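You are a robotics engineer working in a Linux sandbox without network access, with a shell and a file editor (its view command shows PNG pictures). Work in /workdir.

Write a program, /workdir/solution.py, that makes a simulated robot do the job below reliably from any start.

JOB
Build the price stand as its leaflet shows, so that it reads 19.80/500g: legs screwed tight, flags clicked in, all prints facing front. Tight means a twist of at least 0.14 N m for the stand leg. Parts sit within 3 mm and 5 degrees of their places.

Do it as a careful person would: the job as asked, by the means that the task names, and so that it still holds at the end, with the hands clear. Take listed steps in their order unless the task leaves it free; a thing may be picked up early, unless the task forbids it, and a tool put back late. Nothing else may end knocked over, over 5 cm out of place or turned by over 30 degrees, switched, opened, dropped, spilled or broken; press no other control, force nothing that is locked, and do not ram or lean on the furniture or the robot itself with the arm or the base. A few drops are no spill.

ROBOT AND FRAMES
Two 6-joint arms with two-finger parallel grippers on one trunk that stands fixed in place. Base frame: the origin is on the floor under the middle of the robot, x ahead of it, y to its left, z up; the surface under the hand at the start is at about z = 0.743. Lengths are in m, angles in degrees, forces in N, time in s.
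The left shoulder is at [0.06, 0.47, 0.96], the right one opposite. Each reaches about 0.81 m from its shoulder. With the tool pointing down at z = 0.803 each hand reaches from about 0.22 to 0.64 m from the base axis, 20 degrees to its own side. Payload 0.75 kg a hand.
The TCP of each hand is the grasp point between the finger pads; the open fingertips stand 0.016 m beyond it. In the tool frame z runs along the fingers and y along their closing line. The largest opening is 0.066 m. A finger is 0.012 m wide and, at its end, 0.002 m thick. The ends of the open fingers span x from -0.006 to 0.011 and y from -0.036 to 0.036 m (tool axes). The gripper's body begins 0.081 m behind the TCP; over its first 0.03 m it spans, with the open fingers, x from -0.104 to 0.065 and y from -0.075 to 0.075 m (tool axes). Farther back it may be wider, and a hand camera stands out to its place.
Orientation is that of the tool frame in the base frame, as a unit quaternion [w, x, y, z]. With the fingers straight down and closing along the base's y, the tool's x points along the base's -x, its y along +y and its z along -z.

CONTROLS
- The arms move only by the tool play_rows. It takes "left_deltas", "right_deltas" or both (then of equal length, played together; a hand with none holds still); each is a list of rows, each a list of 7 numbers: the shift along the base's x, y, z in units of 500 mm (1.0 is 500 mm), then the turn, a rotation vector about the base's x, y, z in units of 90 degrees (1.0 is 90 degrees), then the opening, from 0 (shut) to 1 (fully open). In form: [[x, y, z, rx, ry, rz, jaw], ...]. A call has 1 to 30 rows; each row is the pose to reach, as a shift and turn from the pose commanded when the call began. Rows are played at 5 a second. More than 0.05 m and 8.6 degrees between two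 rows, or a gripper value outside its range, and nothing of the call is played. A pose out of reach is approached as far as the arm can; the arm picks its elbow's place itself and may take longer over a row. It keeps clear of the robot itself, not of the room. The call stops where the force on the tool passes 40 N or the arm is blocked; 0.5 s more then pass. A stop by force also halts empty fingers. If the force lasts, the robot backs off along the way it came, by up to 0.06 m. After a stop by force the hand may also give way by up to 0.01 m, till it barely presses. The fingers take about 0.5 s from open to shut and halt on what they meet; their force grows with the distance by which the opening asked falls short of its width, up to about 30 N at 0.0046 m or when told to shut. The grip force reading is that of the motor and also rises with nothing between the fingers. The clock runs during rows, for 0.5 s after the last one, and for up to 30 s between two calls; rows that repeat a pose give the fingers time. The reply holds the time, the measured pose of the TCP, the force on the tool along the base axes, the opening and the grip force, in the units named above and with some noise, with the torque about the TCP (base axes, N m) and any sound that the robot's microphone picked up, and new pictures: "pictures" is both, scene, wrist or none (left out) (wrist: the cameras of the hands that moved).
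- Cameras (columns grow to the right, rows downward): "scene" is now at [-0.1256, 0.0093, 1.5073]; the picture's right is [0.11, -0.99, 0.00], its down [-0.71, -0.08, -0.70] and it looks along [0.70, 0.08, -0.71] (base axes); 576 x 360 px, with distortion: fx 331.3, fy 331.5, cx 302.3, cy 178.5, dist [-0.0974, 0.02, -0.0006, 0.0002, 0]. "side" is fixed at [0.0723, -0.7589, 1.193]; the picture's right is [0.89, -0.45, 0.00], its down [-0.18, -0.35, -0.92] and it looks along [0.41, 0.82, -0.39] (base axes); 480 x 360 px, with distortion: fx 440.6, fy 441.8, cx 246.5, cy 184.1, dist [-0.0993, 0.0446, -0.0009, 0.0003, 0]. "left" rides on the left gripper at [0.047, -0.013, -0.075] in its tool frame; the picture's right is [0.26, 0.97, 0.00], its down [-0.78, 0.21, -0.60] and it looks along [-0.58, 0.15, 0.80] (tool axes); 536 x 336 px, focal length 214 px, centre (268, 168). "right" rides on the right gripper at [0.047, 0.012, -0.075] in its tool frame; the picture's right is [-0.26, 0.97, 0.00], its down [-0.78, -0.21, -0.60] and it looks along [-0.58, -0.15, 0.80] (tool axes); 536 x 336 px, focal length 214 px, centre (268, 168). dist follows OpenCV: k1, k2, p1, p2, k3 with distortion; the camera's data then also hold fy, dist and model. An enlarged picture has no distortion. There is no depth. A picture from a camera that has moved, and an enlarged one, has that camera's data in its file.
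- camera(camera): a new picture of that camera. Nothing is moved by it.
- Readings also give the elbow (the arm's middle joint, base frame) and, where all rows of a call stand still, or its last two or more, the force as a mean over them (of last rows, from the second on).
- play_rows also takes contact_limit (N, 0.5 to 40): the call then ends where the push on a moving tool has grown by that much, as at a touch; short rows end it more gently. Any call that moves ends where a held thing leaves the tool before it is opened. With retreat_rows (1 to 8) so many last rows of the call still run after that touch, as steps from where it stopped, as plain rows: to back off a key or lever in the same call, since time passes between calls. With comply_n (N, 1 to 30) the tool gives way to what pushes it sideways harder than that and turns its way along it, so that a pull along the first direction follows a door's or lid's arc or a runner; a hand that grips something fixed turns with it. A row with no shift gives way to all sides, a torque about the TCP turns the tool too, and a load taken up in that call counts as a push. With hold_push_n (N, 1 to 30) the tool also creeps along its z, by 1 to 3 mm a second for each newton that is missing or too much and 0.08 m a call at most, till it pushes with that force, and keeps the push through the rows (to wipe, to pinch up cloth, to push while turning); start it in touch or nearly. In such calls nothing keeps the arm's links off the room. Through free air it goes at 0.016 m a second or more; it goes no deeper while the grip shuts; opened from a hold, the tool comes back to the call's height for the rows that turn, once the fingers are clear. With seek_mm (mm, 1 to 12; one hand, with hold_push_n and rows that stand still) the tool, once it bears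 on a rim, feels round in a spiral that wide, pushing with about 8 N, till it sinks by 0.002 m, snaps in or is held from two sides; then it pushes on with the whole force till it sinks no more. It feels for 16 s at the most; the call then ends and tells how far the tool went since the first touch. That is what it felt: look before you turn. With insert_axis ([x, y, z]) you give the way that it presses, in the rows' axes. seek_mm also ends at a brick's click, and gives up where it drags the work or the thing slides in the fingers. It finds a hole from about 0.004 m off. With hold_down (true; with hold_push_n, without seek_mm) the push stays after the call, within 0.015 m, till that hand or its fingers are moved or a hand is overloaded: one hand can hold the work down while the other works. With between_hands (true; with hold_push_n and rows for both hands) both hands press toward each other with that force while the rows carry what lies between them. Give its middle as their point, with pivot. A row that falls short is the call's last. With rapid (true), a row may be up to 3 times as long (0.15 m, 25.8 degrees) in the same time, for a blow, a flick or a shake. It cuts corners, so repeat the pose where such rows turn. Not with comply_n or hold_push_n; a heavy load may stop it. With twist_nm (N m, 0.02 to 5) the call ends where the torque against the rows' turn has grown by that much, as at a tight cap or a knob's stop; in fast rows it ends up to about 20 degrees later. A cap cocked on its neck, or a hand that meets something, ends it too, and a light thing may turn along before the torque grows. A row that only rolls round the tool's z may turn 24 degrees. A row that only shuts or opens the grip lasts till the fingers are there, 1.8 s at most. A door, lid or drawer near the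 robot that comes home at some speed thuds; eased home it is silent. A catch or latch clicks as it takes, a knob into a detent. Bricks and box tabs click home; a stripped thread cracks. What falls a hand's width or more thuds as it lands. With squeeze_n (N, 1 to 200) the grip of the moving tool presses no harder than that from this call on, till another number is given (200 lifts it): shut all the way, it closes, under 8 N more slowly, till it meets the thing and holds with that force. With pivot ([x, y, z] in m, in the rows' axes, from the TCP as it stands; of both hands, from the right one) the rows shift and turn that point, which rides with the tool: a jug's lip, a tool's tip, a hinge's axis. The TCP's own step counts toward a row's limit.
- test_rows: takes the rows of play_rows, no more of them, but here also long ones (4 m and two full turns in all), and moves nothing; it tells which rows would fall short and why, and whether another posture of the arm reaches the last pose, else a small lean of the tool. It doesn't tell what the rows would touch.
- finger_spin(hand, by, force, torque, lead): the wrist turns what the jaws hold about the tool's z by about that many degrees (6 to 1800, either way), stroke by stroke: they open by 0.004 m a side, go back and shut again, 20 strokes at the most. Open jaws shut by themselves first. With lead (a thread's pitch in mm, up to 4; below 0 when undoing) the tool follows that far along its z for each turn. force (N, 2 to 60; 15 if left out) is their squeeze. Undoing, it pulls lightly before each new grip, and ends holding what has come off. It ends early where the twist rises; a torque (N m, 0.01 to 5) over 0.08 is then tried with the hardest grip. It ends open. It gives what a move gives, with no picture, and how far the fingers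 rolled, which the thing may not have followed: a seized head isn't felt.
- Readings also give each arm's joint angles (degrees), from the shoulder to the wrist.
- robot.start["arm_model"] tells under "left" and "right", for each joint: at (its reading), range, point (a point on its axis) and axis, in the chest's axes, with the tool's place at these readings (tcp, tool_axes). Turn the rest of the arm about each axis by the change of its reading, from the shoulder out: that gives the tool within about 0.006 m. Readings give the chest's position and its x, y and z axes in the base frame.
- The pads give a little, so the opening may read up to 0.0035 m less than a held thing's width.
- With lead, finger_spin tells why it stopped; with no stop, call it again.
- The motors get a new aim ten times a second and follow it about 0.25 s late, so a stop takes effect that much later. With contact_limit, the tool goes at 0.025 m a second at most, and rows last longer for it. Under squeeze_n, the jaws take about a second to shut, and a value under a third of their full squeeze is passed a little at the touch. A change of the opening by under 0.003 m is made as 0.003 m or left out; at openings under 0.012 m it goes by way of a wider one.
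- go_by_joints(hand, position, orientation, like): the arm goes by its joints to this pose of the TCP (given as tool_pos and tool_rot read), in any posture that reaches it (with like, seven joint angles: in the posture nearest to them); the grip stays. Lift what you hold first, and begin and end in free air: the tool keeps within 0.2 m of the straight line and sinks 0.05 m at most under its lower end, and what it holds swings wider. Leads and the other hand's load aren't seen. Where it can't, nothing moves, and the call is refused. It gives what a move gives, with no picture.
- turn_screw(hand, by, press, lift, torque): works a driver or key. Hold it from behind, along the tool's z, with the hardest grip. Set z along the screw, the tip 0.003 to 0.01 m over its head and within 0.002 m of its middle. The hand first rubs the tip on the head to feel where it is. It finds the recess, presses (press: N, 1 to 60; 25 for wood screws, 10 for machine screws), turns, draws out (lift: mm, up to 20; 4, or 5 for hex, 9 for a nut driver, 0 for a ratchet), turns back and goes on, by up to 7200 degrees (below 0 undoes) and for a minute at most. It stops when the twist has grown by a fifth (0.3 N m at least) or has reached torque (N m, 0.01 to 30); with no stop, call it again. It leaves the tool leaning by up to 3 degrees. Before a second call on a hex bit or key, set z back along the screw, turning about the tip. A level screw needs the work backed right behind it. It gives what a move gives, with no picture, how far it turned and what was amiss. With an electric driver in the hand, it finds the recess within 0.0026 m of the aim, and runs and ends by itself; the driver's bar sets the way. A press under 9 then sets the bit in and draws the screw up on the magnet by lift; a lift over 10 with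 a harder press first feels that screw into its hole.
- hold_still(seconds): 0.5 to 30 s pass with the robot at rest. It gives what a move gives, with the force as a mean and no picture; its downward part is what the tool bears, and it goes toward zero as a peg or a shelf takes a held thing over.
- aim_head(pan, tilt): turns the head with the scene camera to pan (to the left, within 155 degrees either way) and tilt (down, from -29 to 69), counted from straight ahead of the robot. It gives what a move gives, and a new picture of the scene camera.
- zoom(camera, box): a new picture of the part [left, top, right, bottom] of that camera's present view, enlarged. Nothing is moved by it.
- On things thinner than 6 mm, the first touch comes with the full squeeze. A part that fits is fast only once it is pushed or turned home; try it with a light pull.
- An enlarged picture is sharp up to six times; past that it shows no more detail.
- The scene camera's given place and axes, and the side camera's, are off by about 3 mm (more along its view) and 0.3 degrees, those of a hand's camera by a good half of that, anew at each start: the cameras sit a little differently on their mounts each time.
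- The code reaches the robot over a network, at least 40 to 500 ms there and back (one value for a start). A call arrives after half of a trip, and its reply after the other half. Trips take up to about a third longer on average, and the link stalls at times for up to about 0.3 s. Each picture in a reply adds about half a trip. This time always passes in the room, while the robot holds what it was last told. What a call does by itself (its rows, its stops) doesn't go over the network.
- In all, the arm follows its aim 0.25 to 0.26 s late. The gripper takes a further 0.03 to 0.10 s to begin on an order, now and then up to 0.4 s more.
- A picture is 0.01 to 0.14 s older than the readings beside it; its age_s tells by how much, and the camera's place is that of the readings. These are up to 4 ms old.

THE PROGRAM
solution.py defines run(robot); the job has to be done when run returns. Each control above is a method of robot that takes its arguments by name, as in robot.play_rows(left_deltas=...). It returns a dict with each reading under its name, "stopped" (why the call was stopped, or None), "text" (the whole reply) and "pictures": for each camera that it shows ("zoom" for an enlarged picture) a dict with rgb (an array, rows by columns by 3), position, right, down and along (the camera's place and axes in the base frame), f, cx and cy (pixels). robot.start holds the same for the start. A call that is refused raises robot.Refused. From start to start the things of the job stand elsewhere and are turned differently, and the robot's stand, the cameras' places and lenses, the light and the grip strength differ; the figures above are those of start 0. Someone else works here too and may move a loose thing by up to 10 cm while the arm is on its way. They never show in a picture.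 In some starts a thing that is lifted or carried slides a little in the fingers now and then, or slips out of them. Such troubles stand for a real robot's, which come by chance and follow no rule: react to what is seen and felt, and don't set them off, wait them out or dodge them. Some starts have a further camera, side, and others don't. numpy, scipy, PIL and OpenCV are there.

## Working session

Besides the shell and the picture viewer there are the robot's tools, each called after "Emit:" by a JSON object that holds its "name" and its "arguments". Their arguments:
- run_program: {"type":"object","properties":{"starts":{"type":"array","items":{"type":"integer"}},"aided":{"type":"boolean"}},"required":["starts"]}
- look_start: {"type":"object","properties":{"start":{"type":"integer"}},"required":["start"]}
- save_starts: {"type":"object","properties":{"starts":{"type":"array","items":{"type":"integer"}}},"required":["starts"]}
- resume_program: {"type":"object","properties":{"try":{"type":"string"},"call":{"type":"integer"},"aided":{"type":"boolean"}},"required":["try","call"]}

Start 0 reads:
clock: 0.0
left_tool_pos: [0.3447, 0.0731, 1.007]
left_tool_rot: [-0.005, 0.002, 1.0, 0.007]
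left_wrist_force: [-0.4, 0.0, -0.9]
left_moment: [-0.05, 0.01, -0.01]
left_gripper_width: 0.0659
left_grasp_force: 0.0
left_joint angles: [54.3, 27.7, 0.0, 60.6, 0.1, 92.7, 54.1]
left_elbow: [0.1718, 0.314, 1.198]
right_tool_pos: [0.3672, -0.1973, 1.0378]
right_tool_rot: [-0.006, -0.004, 1.0, -0.004]
right_wrist_force: [-0.3, -0.3, 0.3]
right_moment: [0.03, -0.03, -0.01]
right_gripper_width: 0.0659
right_grasp_force: 0.1
right_joint angles: [41.5, 10.6, 0.0, 80.6, 0.1, 89.7, 41.0]
right_elbow: [0.145, -0.3951, 1.2442]
chest position: [-0.0001, 0.0001, 0.96]
chest axes: [[1.0, 0.0004, 0.0], [-0.0004, 1.0, 0.0], [0.0, 0.0, 1.0]]
head pan, tilt: [6.5, 45.5]
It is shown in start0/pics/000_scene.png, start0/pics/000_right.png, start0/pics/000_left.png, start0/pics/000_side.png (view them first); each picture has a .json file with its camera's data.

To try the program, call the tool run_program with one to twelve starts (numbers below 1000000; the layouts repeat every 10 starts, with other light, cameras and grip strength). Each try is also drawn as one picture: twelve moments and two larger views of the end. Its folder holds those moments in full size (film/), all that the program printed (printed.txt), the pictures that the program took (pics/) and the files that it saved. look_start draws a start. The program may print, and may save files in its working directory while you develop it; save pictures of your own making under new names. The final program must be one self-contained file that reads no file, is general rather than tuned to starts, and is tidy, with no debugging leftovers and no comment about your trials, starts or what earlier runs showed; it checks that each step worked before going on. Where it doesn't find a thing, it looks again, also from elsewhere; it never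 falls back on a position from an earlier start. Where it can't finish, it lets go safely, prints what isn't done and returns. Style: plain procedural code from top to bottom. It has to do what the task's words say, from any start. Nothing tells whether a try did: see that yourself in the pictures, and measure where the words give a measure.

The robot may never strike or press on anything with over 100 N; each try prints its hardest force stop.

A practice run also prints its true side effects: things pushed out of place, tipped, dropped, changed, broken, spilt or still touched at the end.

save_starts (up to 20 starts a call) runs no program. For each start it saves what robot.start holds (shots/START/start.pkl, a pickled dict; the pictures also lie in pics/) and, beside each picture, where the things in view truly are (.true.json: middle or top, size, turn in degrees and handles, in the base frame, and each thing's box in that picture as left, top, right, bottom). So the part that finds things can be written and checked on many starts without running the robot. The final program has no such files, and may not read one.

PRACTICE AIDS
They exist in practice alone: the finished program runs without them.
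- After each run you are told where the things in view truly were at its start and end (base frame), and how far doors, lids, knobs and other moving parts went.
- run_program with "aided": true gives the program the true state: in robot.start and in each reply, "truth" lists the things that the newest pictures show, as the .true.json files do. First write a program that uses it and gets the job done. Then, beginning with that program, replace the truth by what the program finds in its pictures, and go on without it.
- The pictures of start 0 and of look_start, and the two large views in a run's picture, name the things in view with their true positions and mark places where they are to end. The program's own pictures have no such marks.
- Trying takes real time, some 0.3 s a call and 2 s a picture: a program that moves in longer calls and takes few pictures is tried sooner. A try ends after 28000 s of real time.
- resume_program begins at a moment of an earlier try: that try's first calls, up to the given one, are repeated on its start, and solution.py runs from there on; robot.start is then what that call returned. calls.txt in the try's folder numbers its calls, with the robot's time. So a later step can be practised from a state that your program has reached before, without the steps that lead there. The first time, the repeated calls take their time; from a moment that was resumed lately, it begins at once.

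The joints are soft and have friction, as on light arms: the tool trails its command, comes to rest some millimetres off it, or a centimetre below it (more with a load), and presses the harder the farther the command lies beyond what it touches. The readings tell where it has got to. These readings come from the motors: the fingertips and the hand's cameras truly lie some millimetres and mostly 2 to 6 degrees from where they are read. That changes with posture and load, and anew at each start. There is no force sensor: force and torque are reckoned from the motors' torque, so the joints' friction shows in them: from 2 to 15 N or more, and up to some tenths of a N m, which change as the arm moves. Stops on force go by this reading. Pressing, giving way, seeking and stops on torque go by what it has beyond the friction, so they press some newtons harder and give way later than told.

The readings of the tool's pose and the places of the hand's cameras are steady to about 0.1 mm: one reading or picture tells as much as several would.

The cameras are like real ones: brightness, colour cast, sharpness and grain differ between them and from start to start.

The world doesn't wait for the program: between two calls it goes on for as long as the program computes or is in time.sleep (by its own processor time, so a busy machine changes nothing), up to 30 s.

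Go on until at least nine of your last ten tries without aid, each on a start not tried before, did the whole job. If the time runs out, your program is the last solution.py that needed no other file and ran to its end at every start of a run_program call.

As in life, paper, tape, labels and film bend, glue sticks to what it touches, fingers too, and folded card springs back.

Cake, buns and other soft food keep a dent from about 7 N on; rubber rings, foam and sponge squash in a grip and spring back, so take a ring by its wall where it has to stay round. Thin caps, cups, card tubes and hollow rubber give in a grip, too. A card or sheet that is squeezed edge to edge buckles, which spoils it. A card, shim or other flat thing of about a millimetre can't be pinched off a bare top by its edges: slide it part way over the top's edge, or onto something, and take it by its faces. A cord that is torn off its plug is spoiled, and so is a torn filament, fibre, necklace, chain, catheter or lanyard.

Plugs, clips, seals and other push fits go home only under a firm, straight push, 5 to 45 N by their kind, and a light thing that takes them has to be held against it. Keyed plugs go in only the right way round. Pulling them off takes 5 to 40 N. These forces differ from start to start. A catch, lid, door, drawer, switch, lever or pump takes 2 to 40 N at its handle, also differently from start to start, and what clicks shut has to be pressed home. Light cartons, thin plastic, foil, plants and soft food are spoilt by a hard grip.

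```bash
cd /workdir; ls -laR . | head -60; nproc; free -g; python3 -c "import numpy, scipy, cv2, PIL; print(numpy.__version__, scipy.__version__, cv2.__version__)"
```

```text
.:
total 16
drwxr-xr-x  4 agent agent 4096 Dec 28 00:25 .
drwxr-xr-x 22 root  root  4096 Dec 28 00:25 ..
drwxr-xr-x  2 agent agent 4096 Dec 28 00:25 pics
drwxr-xr-x  3 agent agent 4096 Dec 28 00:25 start0

./pics:
total 8
drwxr-xr-x 2 agent agent 4096 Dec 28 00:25 .
drwxr-xr-x 4 agent agent 4096 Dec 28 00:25 ..

./start0:
total 12
drwxr-xr-x 3 agent agent 4096 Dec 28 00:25 .
drwxr-xr-x 4 agent agent 4096 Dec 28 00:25 ..
drwxr-xr-x 2 agent agent 4096 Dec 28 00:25 pics

./start0/pics:
total 1128
drwxr-xr-x 2 agent agent   4096 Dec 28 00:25 .
drwxr-xr-x 3 agent agent   4096 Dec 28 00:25 ..
-rw-r--r-- 1 agent agent    197 Jan  1  1970 000_left.json
-rw-r--r-- 1 agent agent 309735 Jan  1  1970 000_left.png
-rw-r--r-- 1 agent agent    200 Jan  1  1970 000_right.json
-rw-r--r-- 1 agent agent 244993 Jan  1  1970 000_right.png
-rw-r--r-- 1 agent agent    276 Jan  1  1970 000_scene.json
-rw-r--r-- 1 agent agent 279093 Jan  1  1970 000_scene.png
-rw-r--r-- 1 agent agent    276 Jan  1  1970 000_side.json
-rw-r--r-- 1 agent agent 288457 Jan  1  1970 000_side.png
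2
               total        used        free      shared  buff/cache   available
Mem:               3           0           3           0           0           3
Swap:              0           0           0
2.3.5 1.16.1 4.12.0
```

View /workdir/start0/pics/000_scene.png

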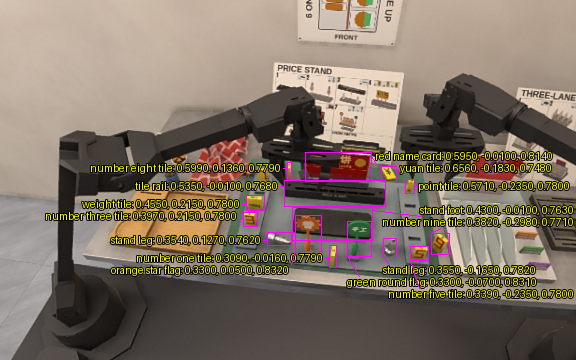

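View /workdir/start0/pics/000_right.png

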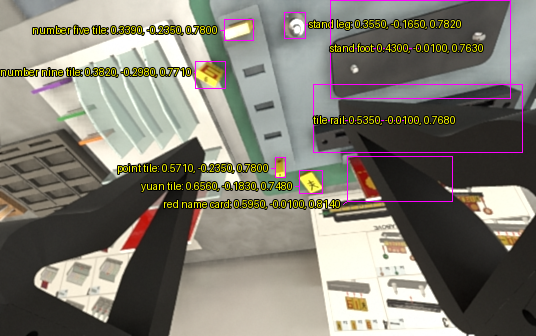

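View /workdir/start0/pics/000_left.png

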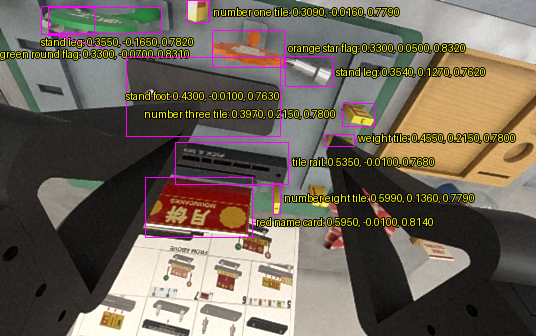

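View /workdir/start0/pics/000_side.png

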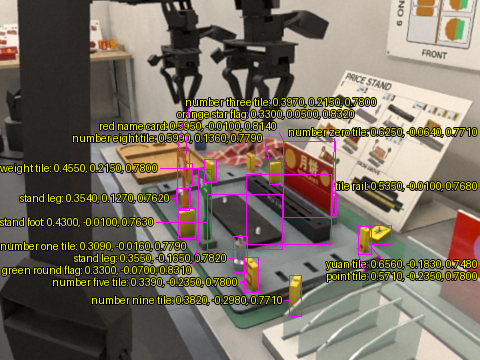

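Emit:
{"name": "save_starts", "arguments": {"starts": [0,1,2,3,4,5,6,7,8,9,10,11,12,13,14,15,16,17,18,19]}}

```text
shots/0: start.pkl, pics/000_scene.true.json, pics/000_right.true.json, pics/000_left.true.json, pics/000_side.true.json
shots/1: start.pkl, pics/000_scene.true.json, pics/000_right.true.json, pics/000_left.true.json, pics/000_side.true.json
shots/2: start.pkl, pics/000_scene.true.json, pics/000_right.true.json, pics/000_left.true.json, pics/000_side.true.json
shots/3: start.pkl, pics/000_scene.true.json, pics/000_right.true.json, pics/000_left.true.json, pics/000_side.true.json
shots/4: start.pkl, pics/000_scene.true.json, pics/000_right.true.json, pics/000_left.true.json, pics/000_side.true.json
shots/5: start.pkl, pics/000_scene.true.json, pics/000_right.true.json, pics/000_left.true.json, pics/000_side.true.json
shots/6: start.pkl, pics/000_scene.true.json, pics/000_right.true.json, pics/000_left.true.json, pics/000_side.true.json
shots/7: start.pkl, pics/000_scene.true.json, pics/000_right.true.json, pics/000_left.true.json, pics/000_side.true.json
shots/8: start.pkl, pics/000_scene.true.json, pics/000_right.true.json, pics/000_left.true.json, pics/000_side.true.json
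shots/9: start.pkl, pics/000_scene.true.json, pics/000_right.true.json, pics/000_left.true.json, pics/000_side.true.json
shots/10: start.pkl, pics/000_scene.true.json, pics/000_right.true.json, pics/000_left.true.json, pics/000_side.true.json
shots/11: start.pkl, pics/000_scene.true.json, pics/000_right.true.json, pics/000_left.true.json, pics/000_side.true.json
shots/12: start.pkl, pics/000_scene.true.json, pics/000_right.true.json, pics/000_left.true.json, pics/000_side.true.json
shots/13: start.pkl, pics/000_scene.true.json, pics/000_right.true.json, pics/000_left.true.json, pics/000_side.true.json
shots/14: start.pkl, pics/000_scene.true.json, pics/000_right.true.json, pics/000_left.true.json, pics/000_side.true.json
shots/15: start.pkl, pics/000_scene.true.json, pics/000_right.true.json, pics/000_left.true.json, pics/000_side.true.json
shots/16: start.pkl, pics/000_scene.true.json, pics/000_right.true.json, pics/000_left.true.json, pics/000_side.true.json
shots/17: start.pkl, pics/000_scene.true.json, pics/000_right.true.json, pics/000_left.true.json, pics/000_side.true.json
shots/18: start.pkl, pics/000_scene.true.json, pics/000_right.true.json, pics/000_left.true.json, pics/000_side.true.json
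shots/19: start.pkl, pics/000_scene.true.json, pics/000_right.true.json, pics/000_left.true.json, pics/000_side.true.json
```

```bash
cd /workdir; cat start0/pics/*.json; echo; ls -R shots | head -40
```

```text
{"position": [0.2988, 0.0597, 1.0824], "right": [-0.2532, 0.9673, 0.0162], "down": [0.7831, 0.1951, 0.5905], "along": [0.568, 0.1622, -0.8069], "f": 214.5, "cx": 268.0, "cy": 168.0, "age_s": 0.019}{"position": [0.3207, -0.1845, 1.1132], "right": [0.2485, 0.9685, -0.0116], "down": [0.7851, -0.1945, 0.588], "along": [0.5673, -0.1552, -0.8087], "f": 214.5, "cx": 268.0, "cy": 168.0, "age_s": 0.034}{"position": [-0.1256, 0.0093, 1.5073], "right": [0.1144, -0.9934, 0.0], "down": [-0.7086, -0.0816, -0.7009], "along": [0.6963, 0.0802, -0.7133], "f": 331.3, "cx": 302.3, "cy": 178.5, "fy": 331.5, "dist": [-0.0974, 0.02, -0.0006, 0.0002, 0], "model": "radial", "age_s": 0.017}{"position": [0.0723, -0.7589, 1.193], "right": [0.8927, -0.4507, 0.0], "down": [-0.1777, -0.3519, -0.919], "along": [0.4142, 0.8203, -0.3943], "f": 440.6, "cx": 246.5, "cy": 184.1, "fy": 441.8, "dist": [-0.0993, 0.0446, -0.0009, 0.0003, 0], "model": "radial", "age_s": 0.072}
shots:
0
1
10
11
12
13
14
15
16
17
18
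19
2
3
4
5
6
7
8
9

shots/0:
pics
start.pkl

shots/0/pics:
000_left.json
000_left.png
000_left.true.json
000_right.json
000_right.png
000_right.true.json
000_scene.json
000_scene.png
000_scene.true.json
000_side.json
000_side.png
000_side.true.json
```

```bash
cd /workdir; cat shots/0/pics/000_scene.true.json; echo; python3 -c "
import pickle
d=pickle.load(open('shots/0/start.pkl','rb'))
for k,v in d.items():
    if k=='pictures':
        for c,p in v.items(): print(c,{a:(b if a!='rgb' else b.shape) for a,b in p.items()})
    else: print(k,repr(v))
"
```

```text
{"time_s": 0.0, "things": [{"name": "tile rail", "centre": [0.535, -0.01, 0.768], "size": [0.3, 0.038, 0.034], "yaw": -90.0, "tilt": 0, "foot_top_z": [0.751, 0.785], "box": [284, 180, 385, 206]}, {"name": "yuan tile", "centre": [0.656, -0.183, 0.748], "size": [0.03, 0.01, 0.056], "yaw": -71.0, "tilt": 90, "foot_top_z": [0.743, 0.753], "box": [381, 166, 396, 181]}, {"name": "number one tile", "centre": [0.309, -0.016, 0.779], "size": [0.03, 0.01, 0.056], "yaw": 177.0, "tilt": 0, "foot_top_z": [0.751, 0.807], "box": [329, 245, 336, 267]}, {"name": "number nine tile", "centre": [0.382, -0.298, 0.771], "size": [0.03, 0.01, 0.056], "yaw": -136.0, "tilt": 0, "foot_top_z": [0.743, 0.799], "box": [431, 233, 449, 254]}, {"name": "point tile", "centre": [0.571, -0.235, 0.78], "size": [0.016, 0.01, 0.056], "yaw": -90.0, "tilt": 0, "foot_top_z": [0.752, 0.808], "box": [405, 179, 414, 193]}, {"name": "number eight tile", "centre": [0.599, 0.136, 0.779], "size": [0.03, 0.01, 0.056], "yaw": -174.0, "tilt": 0, "foot_top_z": [0.751, 0.807], "box": [287, 162, 291, 180]}, {"name": "number zero tile", "centre": [0.625, -0.064, 0.771], "size": [0.03, 0.01, 0.056], "yaw": -108.0, "tilt": 0, "foot_top_z": [0.743, 0.799]}, {"name": "weight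 tile", "centre": [0.455, 0.215, 0.78], "size": [0.044, 0.01, 0.056], "yaw": -90.0, "tilt": 0, "foot_top_z": [0.752, 0.808], "box": [246, 195, 264, 210]}, {"name": "red name card", "centre": [0.595, -0.01, 0.814], "size": [0.19, 0.005, 0.125], "yaw": -90.0, "tilt": 0, "foot_top_z": [0.752, 0.877], "box": [305, 152, 371, 181]}, {"name": "stand leg", "centre": [0.354, 0.127, 0.762], "size": [0.028, 0.028, 0.063], "yaw": -173.0, "tilt": 97, "foot_top_z": [0.74, 0.784], "box": [267, 232, 291, 245]}, {"name": "stand leg", "centre": [0.355, -0.165, 0.782], "size": [0.028, 0.028, 0.063], "yaw": -90.0, "tilt": 0, "foot_top_z": [0.751, 0.814], "box": [383, 238, 396, 257]}, {"name": "orange star flag", "centre": [0.33, 0.05, 0.832], "size": [0.062, 0.014, 0.155], "yaw": -90.0, "tilt": 0, "foot_top_z": [0.755, 0.91], "box": [295, 215, 321, 251]}, {"name": "green round flag", "centre": [0.33, -0.07, 0.831], "size": [0.056, 0.014, 0.152], "yaw": -90.0, "tilt": 0, "foot_top_z": [0.755, 0.907], "box": [347, 221, 371, 256]}, {"name": "number five tile", "centre": [0.339, -0.235, 0.78], "size": [0.03, 0.01, 0.056], "yaw": -90.0, "tilt": 0, "foot_top_z": [0.752, 0.808], "box": [410, 246, 428, 260]}, {"name": "number three tile", "centre": [0.397, 0.215, 0.78], "size": [0.03, 0.01, 0.056], "yaw": -90.0, "tilt": 0, "foot_top_z": [0.752, 0.808], "box": [243, 212, 257, 226]}, {"name": "stand foot", "centre": [0.43, -0.01, 0.763], "size": [0.22, 0.085, 0.024], "yaw": -90.0, "tilt": 0, "foot_top_z": [0.751, 0.775], "box": [292, 207, 372, 240]}]}
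stopped None
text 'clock: 0.0\nleft_tool_pos: [0.3447, 0.0731, 1.007]\nleft_tool_rot: [-0.005, 0.002, 1.0, 0.007]\nleft_wrist_force: [-0.4, 0.0, -0.9]\nleft_moment: [-0.05, 0.01, -0.01]\nleft_gripper_width: 0.0659\nleft_grasp_force: 0.0\nleft_joint angles: [54.3, 27.7, 0.0, 60.6, 0.1, 92.7, 54.1]\nleft_elbow: [0.1718, 0.314, 1.198]\nright_tool_pos: [0.3672, -0.1973, 1.0378]\nright_tool_rot: [-0.006, -0.004, 1.0, -0.004]\nright_wrist_force: [-0.3, -0.3, 0.3]\nright_moment: [0.03, -0.03, -0.01]\nright_gripper_width: 0.0659\nright_grasp_force: 0.1\nright_joint angles: [41.5, 10.6, 0.0, 80.6, 0.1, 89.7, 41.0]\nright_elbow: [0.145, -0.3951, 1.2442]\nchest position: [-0.0001, 0.0001, 0.96]\nchest axes: [[1.0, 0.0004, 0.0], [-0.0004, 1.0, 0.0], [0.0, 0.0, 1.0]]\nhead pan, tilt: [6.5, 45.5]'
clock 0.0
left_tool_pos [0.3447, 0.0731, 1.007]
left_tool_rot [-0.005, 0.002, 1.0, 0.007]
left_wrist_force [-0.4, 0.0, -0.9]
left_moment [-0.05, 0.01, -0.01]
left_gripper_width 0.0659
left_grasp_force 0.0
left_joint angles [54.3, 27.7, 0.0, 60.6, 0.1, 92.7, 54.1]
left_elbow [0.1718, 0.314, 1.198]
right_tool_pos [0.3672, -0.1973, 1.0378]
right_tool_rot [-0.006, -0.004, 1.0, -0.004]
right_wrist_force [-0.3, -0.3, 0.3]
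right_moment [0.03, -0.03, -0.01]
right_gripper_width 0.0659
right_grasp_force 0.1
right_joint angles [41.5, 10.6, 0.0, 80.6, 0.1, 89.7, 41.0]
right_elbow [0.145, -0.3951, 1.2442]
chest position [-0.0001, 0.0001, 0.96]
chest axes [[1.0, 0.0004, 0.0], [-0.0004, 1.0, 0.0], [0.0, 0.0, 1.0]]
head pan, tilt [6.5, 45.5]
scene {'position': array([-0.1256,  0.0093,  1.5073]), 'right': array([ 0.1144, -0.9934,  0.    ]), 'down': array([-0.7086, -0.0816, -0.7009]), 'along': array([ 0.6963,  0.0802, -0.7133]), 'f': 331.3, 'cx': 302.3, 'cy': 178.5, 'fy': 331.5, 'dist': array([-0.0974,  0.02  , -0.0006,  0.0002,  0.    ]), 'model': 'radial', 'age_s': 0.017, 'rgb': (360, 576, 3)}
right {'position': array([ 0.3207, -0.1845,  1.1132]), 'right': array([ 0.2485,  0.9685, -0.0116]), 'down': array([ 0.7851, -0.1945,  0.588 ]), 'along': array([ 0.5673, -0.1552, -0.8087]), 'f': 214.5, 'cx': 268.0, 'cy': 168.0, 'age_s': 0.034, 'rgb': (336, 536, 3)}
left {'position': array([0.2988, 0.0597, 1.0824]), 'right': array([-0.2532,  0.9673,  0.0162]), 'down': array([0.7831, 0.1951, 0.5905]), 'along': array([ 0.568 ,  0.1622, -0.8069]), 'f': 214.5, 'cx': 268.0, 'cy': 168.0, 'age_s': 0.019, 'rgb': (336, 536, 3)}
side {'position': array([ 0.0723, -0.7589,  1.193 ]), 'right': array([ 0.8927, -0.4507,  0.    ]), 'down': array([-0.1777, -0.3519, -0.919 ]), 'along': array([ 0.4142,  0.8203, -0.3943]), 'f': 440.6, 'cx': 246.5, 'cy': 184.1, 'fy': 441.8, 'dist': array([-0.0993,  0.0446, -0.0009,  0.0003,  0.    ]), 'model': 'radial', 'age_s': 0.072, 'rgb': (360, 480, 3)}
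arm_model {'left': {'at': [54.32, 27.69, 0.0, 60.6, 0.08, 92.71, 54.1], 'range': [[-175.0, 175.0], [-104.0, 70.0], [0.0, 0.0], [2.0, 178.0], [-175.0, 175.0], [-105.0, 126.0], [-175.0, 175.0]], 'point': [[0.06, 0.47, -0.048], [0.06, 0.47, 0.0], [0.06, 0.47, 0.0], [0.1721, 0.3139, 0.238], [0.2886, 0.1516, 0.244], [0.3469, 0.0704, 0.247], [0.3458, 0.0718, 0.1422]], 'axis': [[0.0, 0.0, -1.0], [0.8123, 0.5832, 0.0], [0.0, 0.0, 0.0], [0.8123, 0.5832, 0.0], [-0.583, 0.8119, -0.0299], [0.8123, 0.5832, -0.0014], [0.0113, -0.0133, 0.9998]], 'slides': [False, False, False, False, False, False, False], 'tcp': [0.3448, 0.073, 0.0472], 'tool_axes': [[-0.9999, 0.0031, 0.0106], [0.0033, 0.9999, 0.0133], [-0.0105, 0.0133, -0.9999]]}, 'right': {'at': [41.49, 10.61, 0.0, 80.59, 0.13, 89.71, 41.04], 'range': [[-175.0, 175.0], [-104.0, 70.0], [0.0, 0.0], [2.0, 178.0], [-175.0, 175.0], [-105.0, 126.0], [-175.0, 175.0]], 'point': [[0.06, -0.47, -0.0481], [0.06, -0.47, 0.0], [0.06, -0.47, 0.0], [0.1452, -0.3946, 0.2839], [0.295, -0.2621, 0.2797], [0.3699, -0.1959, 0.2776], [0.3685, -0.1968, 0.1729]], 'axis': [[0.0, 0.0, 1.0], [-0.6625, 0.749, 0.0], [0.0, 0.0, 0.0], [-0.6625, 0.749, 0.0], [0.7489, 0.6624, -0.021], [-0.6625, 0.7491, 0.0023], [-0.0135, -0.0089, -0.9999]], 'slides': [False, False, False, False, False, False, False], 'tcp': [0.3673, -0.1977, 0.0779], 'tool_axes': [[-0.9999, -0.007, 0.0128], [-0.0071, 0.9999, -0.0088], [-0.0127, -0.0089, -0.9999]]}}
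```

```bash
cd /workdir; cat > solution.py <<'E'
def run(robot):
    r = robot.zoom(camera="scene", box=[270, 58, 410, 160])
    r = robot.zoom(camera="scene", box=[270, 58, 340, 110])
    r = robot.zoom(camera="scene", box=[335, 58, 405, 110])
    r = robot.zoom(camera="scene", box=[225, 140, 465, 290])
    r = robot.zoom(camera="side", box=[300, 60, 480, 230])
    r = robot.zoom(camera="side", box=[150, 130, 400, 330])
    print(r["text"])
    # hands out of the way
    for k in range(1):
        r = robot.play_rows(left_deltas=[[-0.01*i, 0.04*i, 0, 0,0,0,1] for i in range(1,11)], right_deltas=[[-0.01*i, -0.03*i, 0, 0,0,0,1] for i in range(1,11)], pictures="both")
    print(r["text"])
    print({k:v for k,v in r.items() if k not in ("pictures","text")})
    r = robot.zoom(camera="scene", box=[270, 58, 410, 160])
    r = robot.zoom(camera="scene", box=[270, 58, 340, 110])
    r = robot.zoom(camera="scene", box=[335, 58, 405, 110])
    r = robot.zoom(camera="scene", box=[270, 100, 340, 152])
    r = robot.zoom(camera="scene", box=[335, 100, 405, 152])
    r = robot.zoom(camera="scene", box=[225, 140, 465, 290])
E
```

```text
(no output)
```

Emit:
{"name": "run_program", "arguments": {"starts": [0]}}

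```text
start 0: the program ran to its end; ended at 9 s after 13 calls; force stops 0; side effects: none; picture: runs/002_start0/film.png
truly, at the start (base frame, m): tile rail middle [0.535, -0.01, 0.768], turned -90.0 degrees; yuan tile middle [0.656, -0.183, 0.748], turned -71.0 degrees; number one tile middle [0.309, -0.016, 0.779], turned 177.0 degrees; number nine tile middle [0.382, -0.298, 0.771], turned -136.0 degrees; point tile middle [0.571, -0.235, 0.78], turned -90.0 degrees; number eight tile middle [0.599, 0.136, 0.779], turned -174.0 degrees; number zero tile middle [0.625, -0.064, 0.771], turned -108.0 degrees; weight tile middle [0.455, 0.215, 0.78], turned -90.0 degrees; red name card middle [0.595, -0.01, 0.814], turned -90.0 degrees; stand leg middle [0.354, 0.127, 0.762], turned -173.0 degrees; stand leg middle [0.355, -0.165, 0.782], turned -90.0 degrees; orange star flag middle [0.33, 0.05, 0.832], turned -90.0 degrees; green round flag middle [0.33, -0.07, 0.831], turned -90.0 degrees; number five tile middle [0.339, -0.235, 0.78], turned -90.0 degrees; number three tile middle [0.397, 0.215, 0.78], turned -90.0 degrees; stand foot middle [0.43, -0.01, 0.763], turned -90.0 degrees
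truly, at the end (base frame, m): tile rail middle [0.535, -0.01, 0.768], turned -90.0 degrees; yuan tile middle [0.656, -0.183, 0.748], turned -71.0 degrees; number one tile middle [0.309, -0.016, 0.779], turned 177.0 degrees; number nine tile middle [0.382, -0.298, 0.771], turned -136.0 degrees; point tile middle [0.571, -0.235, 0.78], turned -90.0 degrees; number eight tile middle [0.599, 0.136, 0.779], turned -174.0 degrees; number zero tile middle [0.625, -0.064, 0.771], turned -108.0 degrees; weight tile middle [0.455, 0.215, 0.78], turned -90.0 degrees; red name card middle [0.595, -0.01, 0.814], turned -90.0 degrees; stand leg middle [0.354, 0.127, 0.762], turned -173.0 degrees; stand leg middle [0.355, -0.165, 0.782], turned -90.0 degrees; orange star flag middle [0.33, 0.05, 0.832], turned -90.0 degrees; green round flag middle [0.33, -0.07, 0.831], turned -90.0 degrees; number three tile middle [0.397, 0.215, 0.78], turned -90.0 degrees; clear divider middle [0.39, -0.36, 0.79], turned 0.0 degrees; clear divider middle [0.39, -0.398, 0.79], turned 0.0 degrees
1.76 times; it has an f, cx and cy of its own
clock: 5.5
left_tool_pos: [0.2954, 0.2715, 1.0094]
left_tool_rot: [-0.009, 0.002, 1.0, 0.007]
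left_wrist_force: [6.1, -7.3, 2.5]
left_moment: [0.24, 0.15, -0.01]
left_gripper_width: 0.0659
left_grasp_force: 0.1
left_joint angles: [40.1, -7.9, 0.0, 108.7, 0.0, 80.5, 39.8]
left_elbow: [0.0739, 0.4591, 1.265]
right_tool_pos: [0.3188, -0.3451, 1.0403]
right_tool_rot: [-0.007, -0.003, 1.0, -0.004]
right_wrist_force: [9.3, 5.2, 3.4]
right_moment: [-0.04, 0.07, -0.01]
right_gripper_width: 0.0659
right_grasp_force: 0.1
right_joint angles: [25.7, -12.8, 0.0, 107.7, 0.0, 86.0, 25.3]
right_elbow: [0.052, -0.4741, 1.2661]
left joints allow a turn about the tool's z of: [210.0, -130.0]
right joints allow a turn about the tool's z of: [150.0, -200.0]
chest position: [-0.0001, 0.0001, 0.96]
chest axes: [[1.0, 0.0, 0.0], [0.0, 1.0, 0.0], [0.0, 0.0, 1.0]]
head pan, tilt: [6.5, 45.5]
{'stopped': None, 'clock': 5.5, 'left_tool_pos': [0.2954, 0.2715, 1.0094], 'left_tool_rot': [-0.009, 0.002, 1.0, 0.007], 'left_wrist_force': [6.1, -7.3, 2.5], 'left_moment': [0.24, 0.15, -0.01], 'left_gripper_width': 0.0659, 'left_grasp_force': 0.1, 'left_joint angles': [40.1, -7.9, 0.0, 108.7, 0.0, 80.5, 39.8], 'left_elbow': [0.0739, 0.4591, 1.265], 'right_tool_pos': [0.3188, -0.3451, 1.0403], 'right_tool_rot': [-0.007, -0.003, 1.0, -0.004], 'right_wrist_force': [9.3, 5.2, 3.4], 'right_moment': [-0.04, 0.07, -0.01], 'right_gripper_width': 0.0659, 'right_grasp_force': 0.1, 'right_joint angles': [25.7, -12.8, 0.0, 107.7, 0.0, 86.0, 25.3], 'right_elbow': [0.052, -0.4741, 1.2661], "left joints allow a turn about the tool's z of": [210.0, -130.0], "right joints allow a turn about the tool's z of": [150.0, -200.0], 'chest position': [-0.0001, 0.0001, 0.96], 'chest axes': [[1.0, 0.0, 0.0], [0.0, 1.0, 0.0], [0.0, 0.0, 1.0]], 'head pan, tilt': [6.5, 45.5]}
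```

```bash
cd /workdir; ls -R runs; cat runs/002_start0/calls.txt; python3 -c "
from PIL import Image; import glob
for f in sorted(glob.glob('runs/002_start0/pics/*.png')): print(f, Image.open(f).size)"
```

```text
runs:
002_start0

runs/002_start0:
calls.txt
film
film.png
pics
printed.txt
solution.py

runs/002_start0/film:
00_0s.png
01_0s.png
02_0s.png
03_5s.png
04_5s.png
05_5s.png
06_5s.png
07_5s.png
08_5s.png
09_9s.png
10_9s.png
11_9s.png

runs/002_start0/pics:
000_left.json
000_left.png
000_right.json
000_right.png
000_scene.json
000_scene.png
000_side.json
000_side.png
001_zoom.json
001_zoom.png
002_zoom.json
002_zoom.png
003_zoom.json
003_zoom.png
004_zoom.json
004_zoom.png
005_zoom.json
005_zoom.png
006_zoom.json
006_zoom.png
007_left.json
007_left.png
007_right.json
007_right.png
007_scene.json
007_scene.png
008_zoom.json
008_zoom.png
009_zoom.json
009_zoom.png
010_zoom.json
010_zoom.png
011_zoom.json
011_zoom.png
012_zoom.json
012_zoom.png
013_zoom.json
013_zoom.png
1 0.2 s zoom
2 0.6 s zoom
3 1.1 s zoom
4 1.6 s zoom
5 2.0 s zoom
6 2.5 s zoom
7 5.5 s play_rows
8 6.2 s zoom
9 6.7 s zoom
10 7.2 s zoom
11 7.6 s zoom
12 8.1 s zoom
13 8.5 s zoom
runs/002_start0/pics/000_left.png (536, 336)
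runs/002_start0/pics/000_right.png (536, 336)
runs/002_start0/pics/000_scene.png (576, 360)
runs/002_start0/pics/000_side.png (480, 360)
runs/002_start0/pics/001_zoom.png (576, 358)
runs/002_start0/pics/002_zoom.png (576, 358)
runs/002_start0/pics/003_zoom.png (576, 358)
runs/002_start0/pics/004_zoom.png (576, 358)
runs/002_start0/pics/005_zoom.png (480, 358)
runs/002_start0/pics/006_zoom.png (480, 358)
runs/002_start0/pics/007_left.png (536, 336)
runs/002_start0/pics/007_right.png (536, 336)
runs/002_start0/pics/007_scene.png (576, 360)
runs/002_start0/pics/008_zoom.png (576, 358)
runs/002_start0/pics/009_zoom.png (576, 358)
runs/002_start0/pics/010_zoom.png (576, 358)
runs/002_start0/pics/011_zoom.png (576, 358)
runs/002_start0/pics/012_zoom.png (576, 358)
runs/002_start0/pics/013_zoom.png (576, 358)
```

View /workdir/runs/002_start0/film.png

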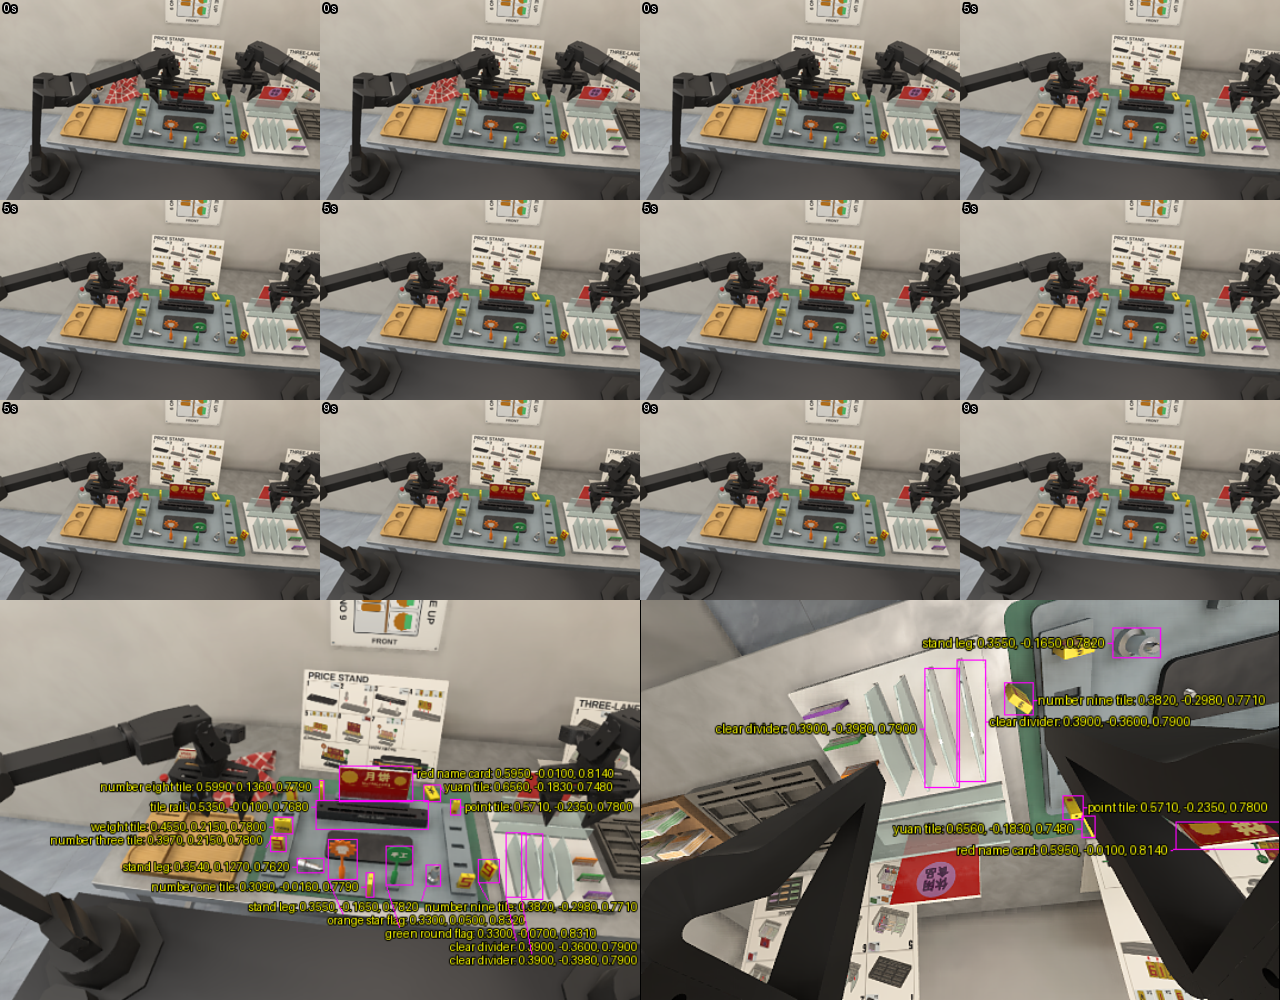

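```bash
cd /workdir; mkdir -p tmp; cat > mont.py <<'E'
import sys
from PIL import Image
def mont(files, out, cols=2, scale=1.0):
    ims=[Image.open(f).convert('RGB') for f in files]
    ims=[i.resize((int(i.width*scale),int(i.height*scale)),Image.LANCZOS) for i in ims]
    w=max(i.width for i in ims); h=max(i.height for i in ims)
    rows=(len(ims)+cols-1)//cols
    M=Image.new('RGB',(w*cols,h*rows))
    for k,i in enumerate(ims): M.paste(i,((k%cols)*w,(k//cols)*h))
    M.save(out)
if __name__=='__main__':
    mont(sys.argv[4:],sys.argv[1],int(sys.argv[2]),float(sys.argv[3]))
E
P=runs/002_start0/pics; python3 mont.py tmp/a.png 2 1.5 $P/009_zoom.png $P/010_zoom.png $P/011_zoom.png $P/012_zoom.png;  python3 mont.py tmp/b.png 2 1.5 $P/008_zoom.png $P/013_zoom.png $P/005_zoom.png $P/006_zoom.png
```

```text
(no output)
```

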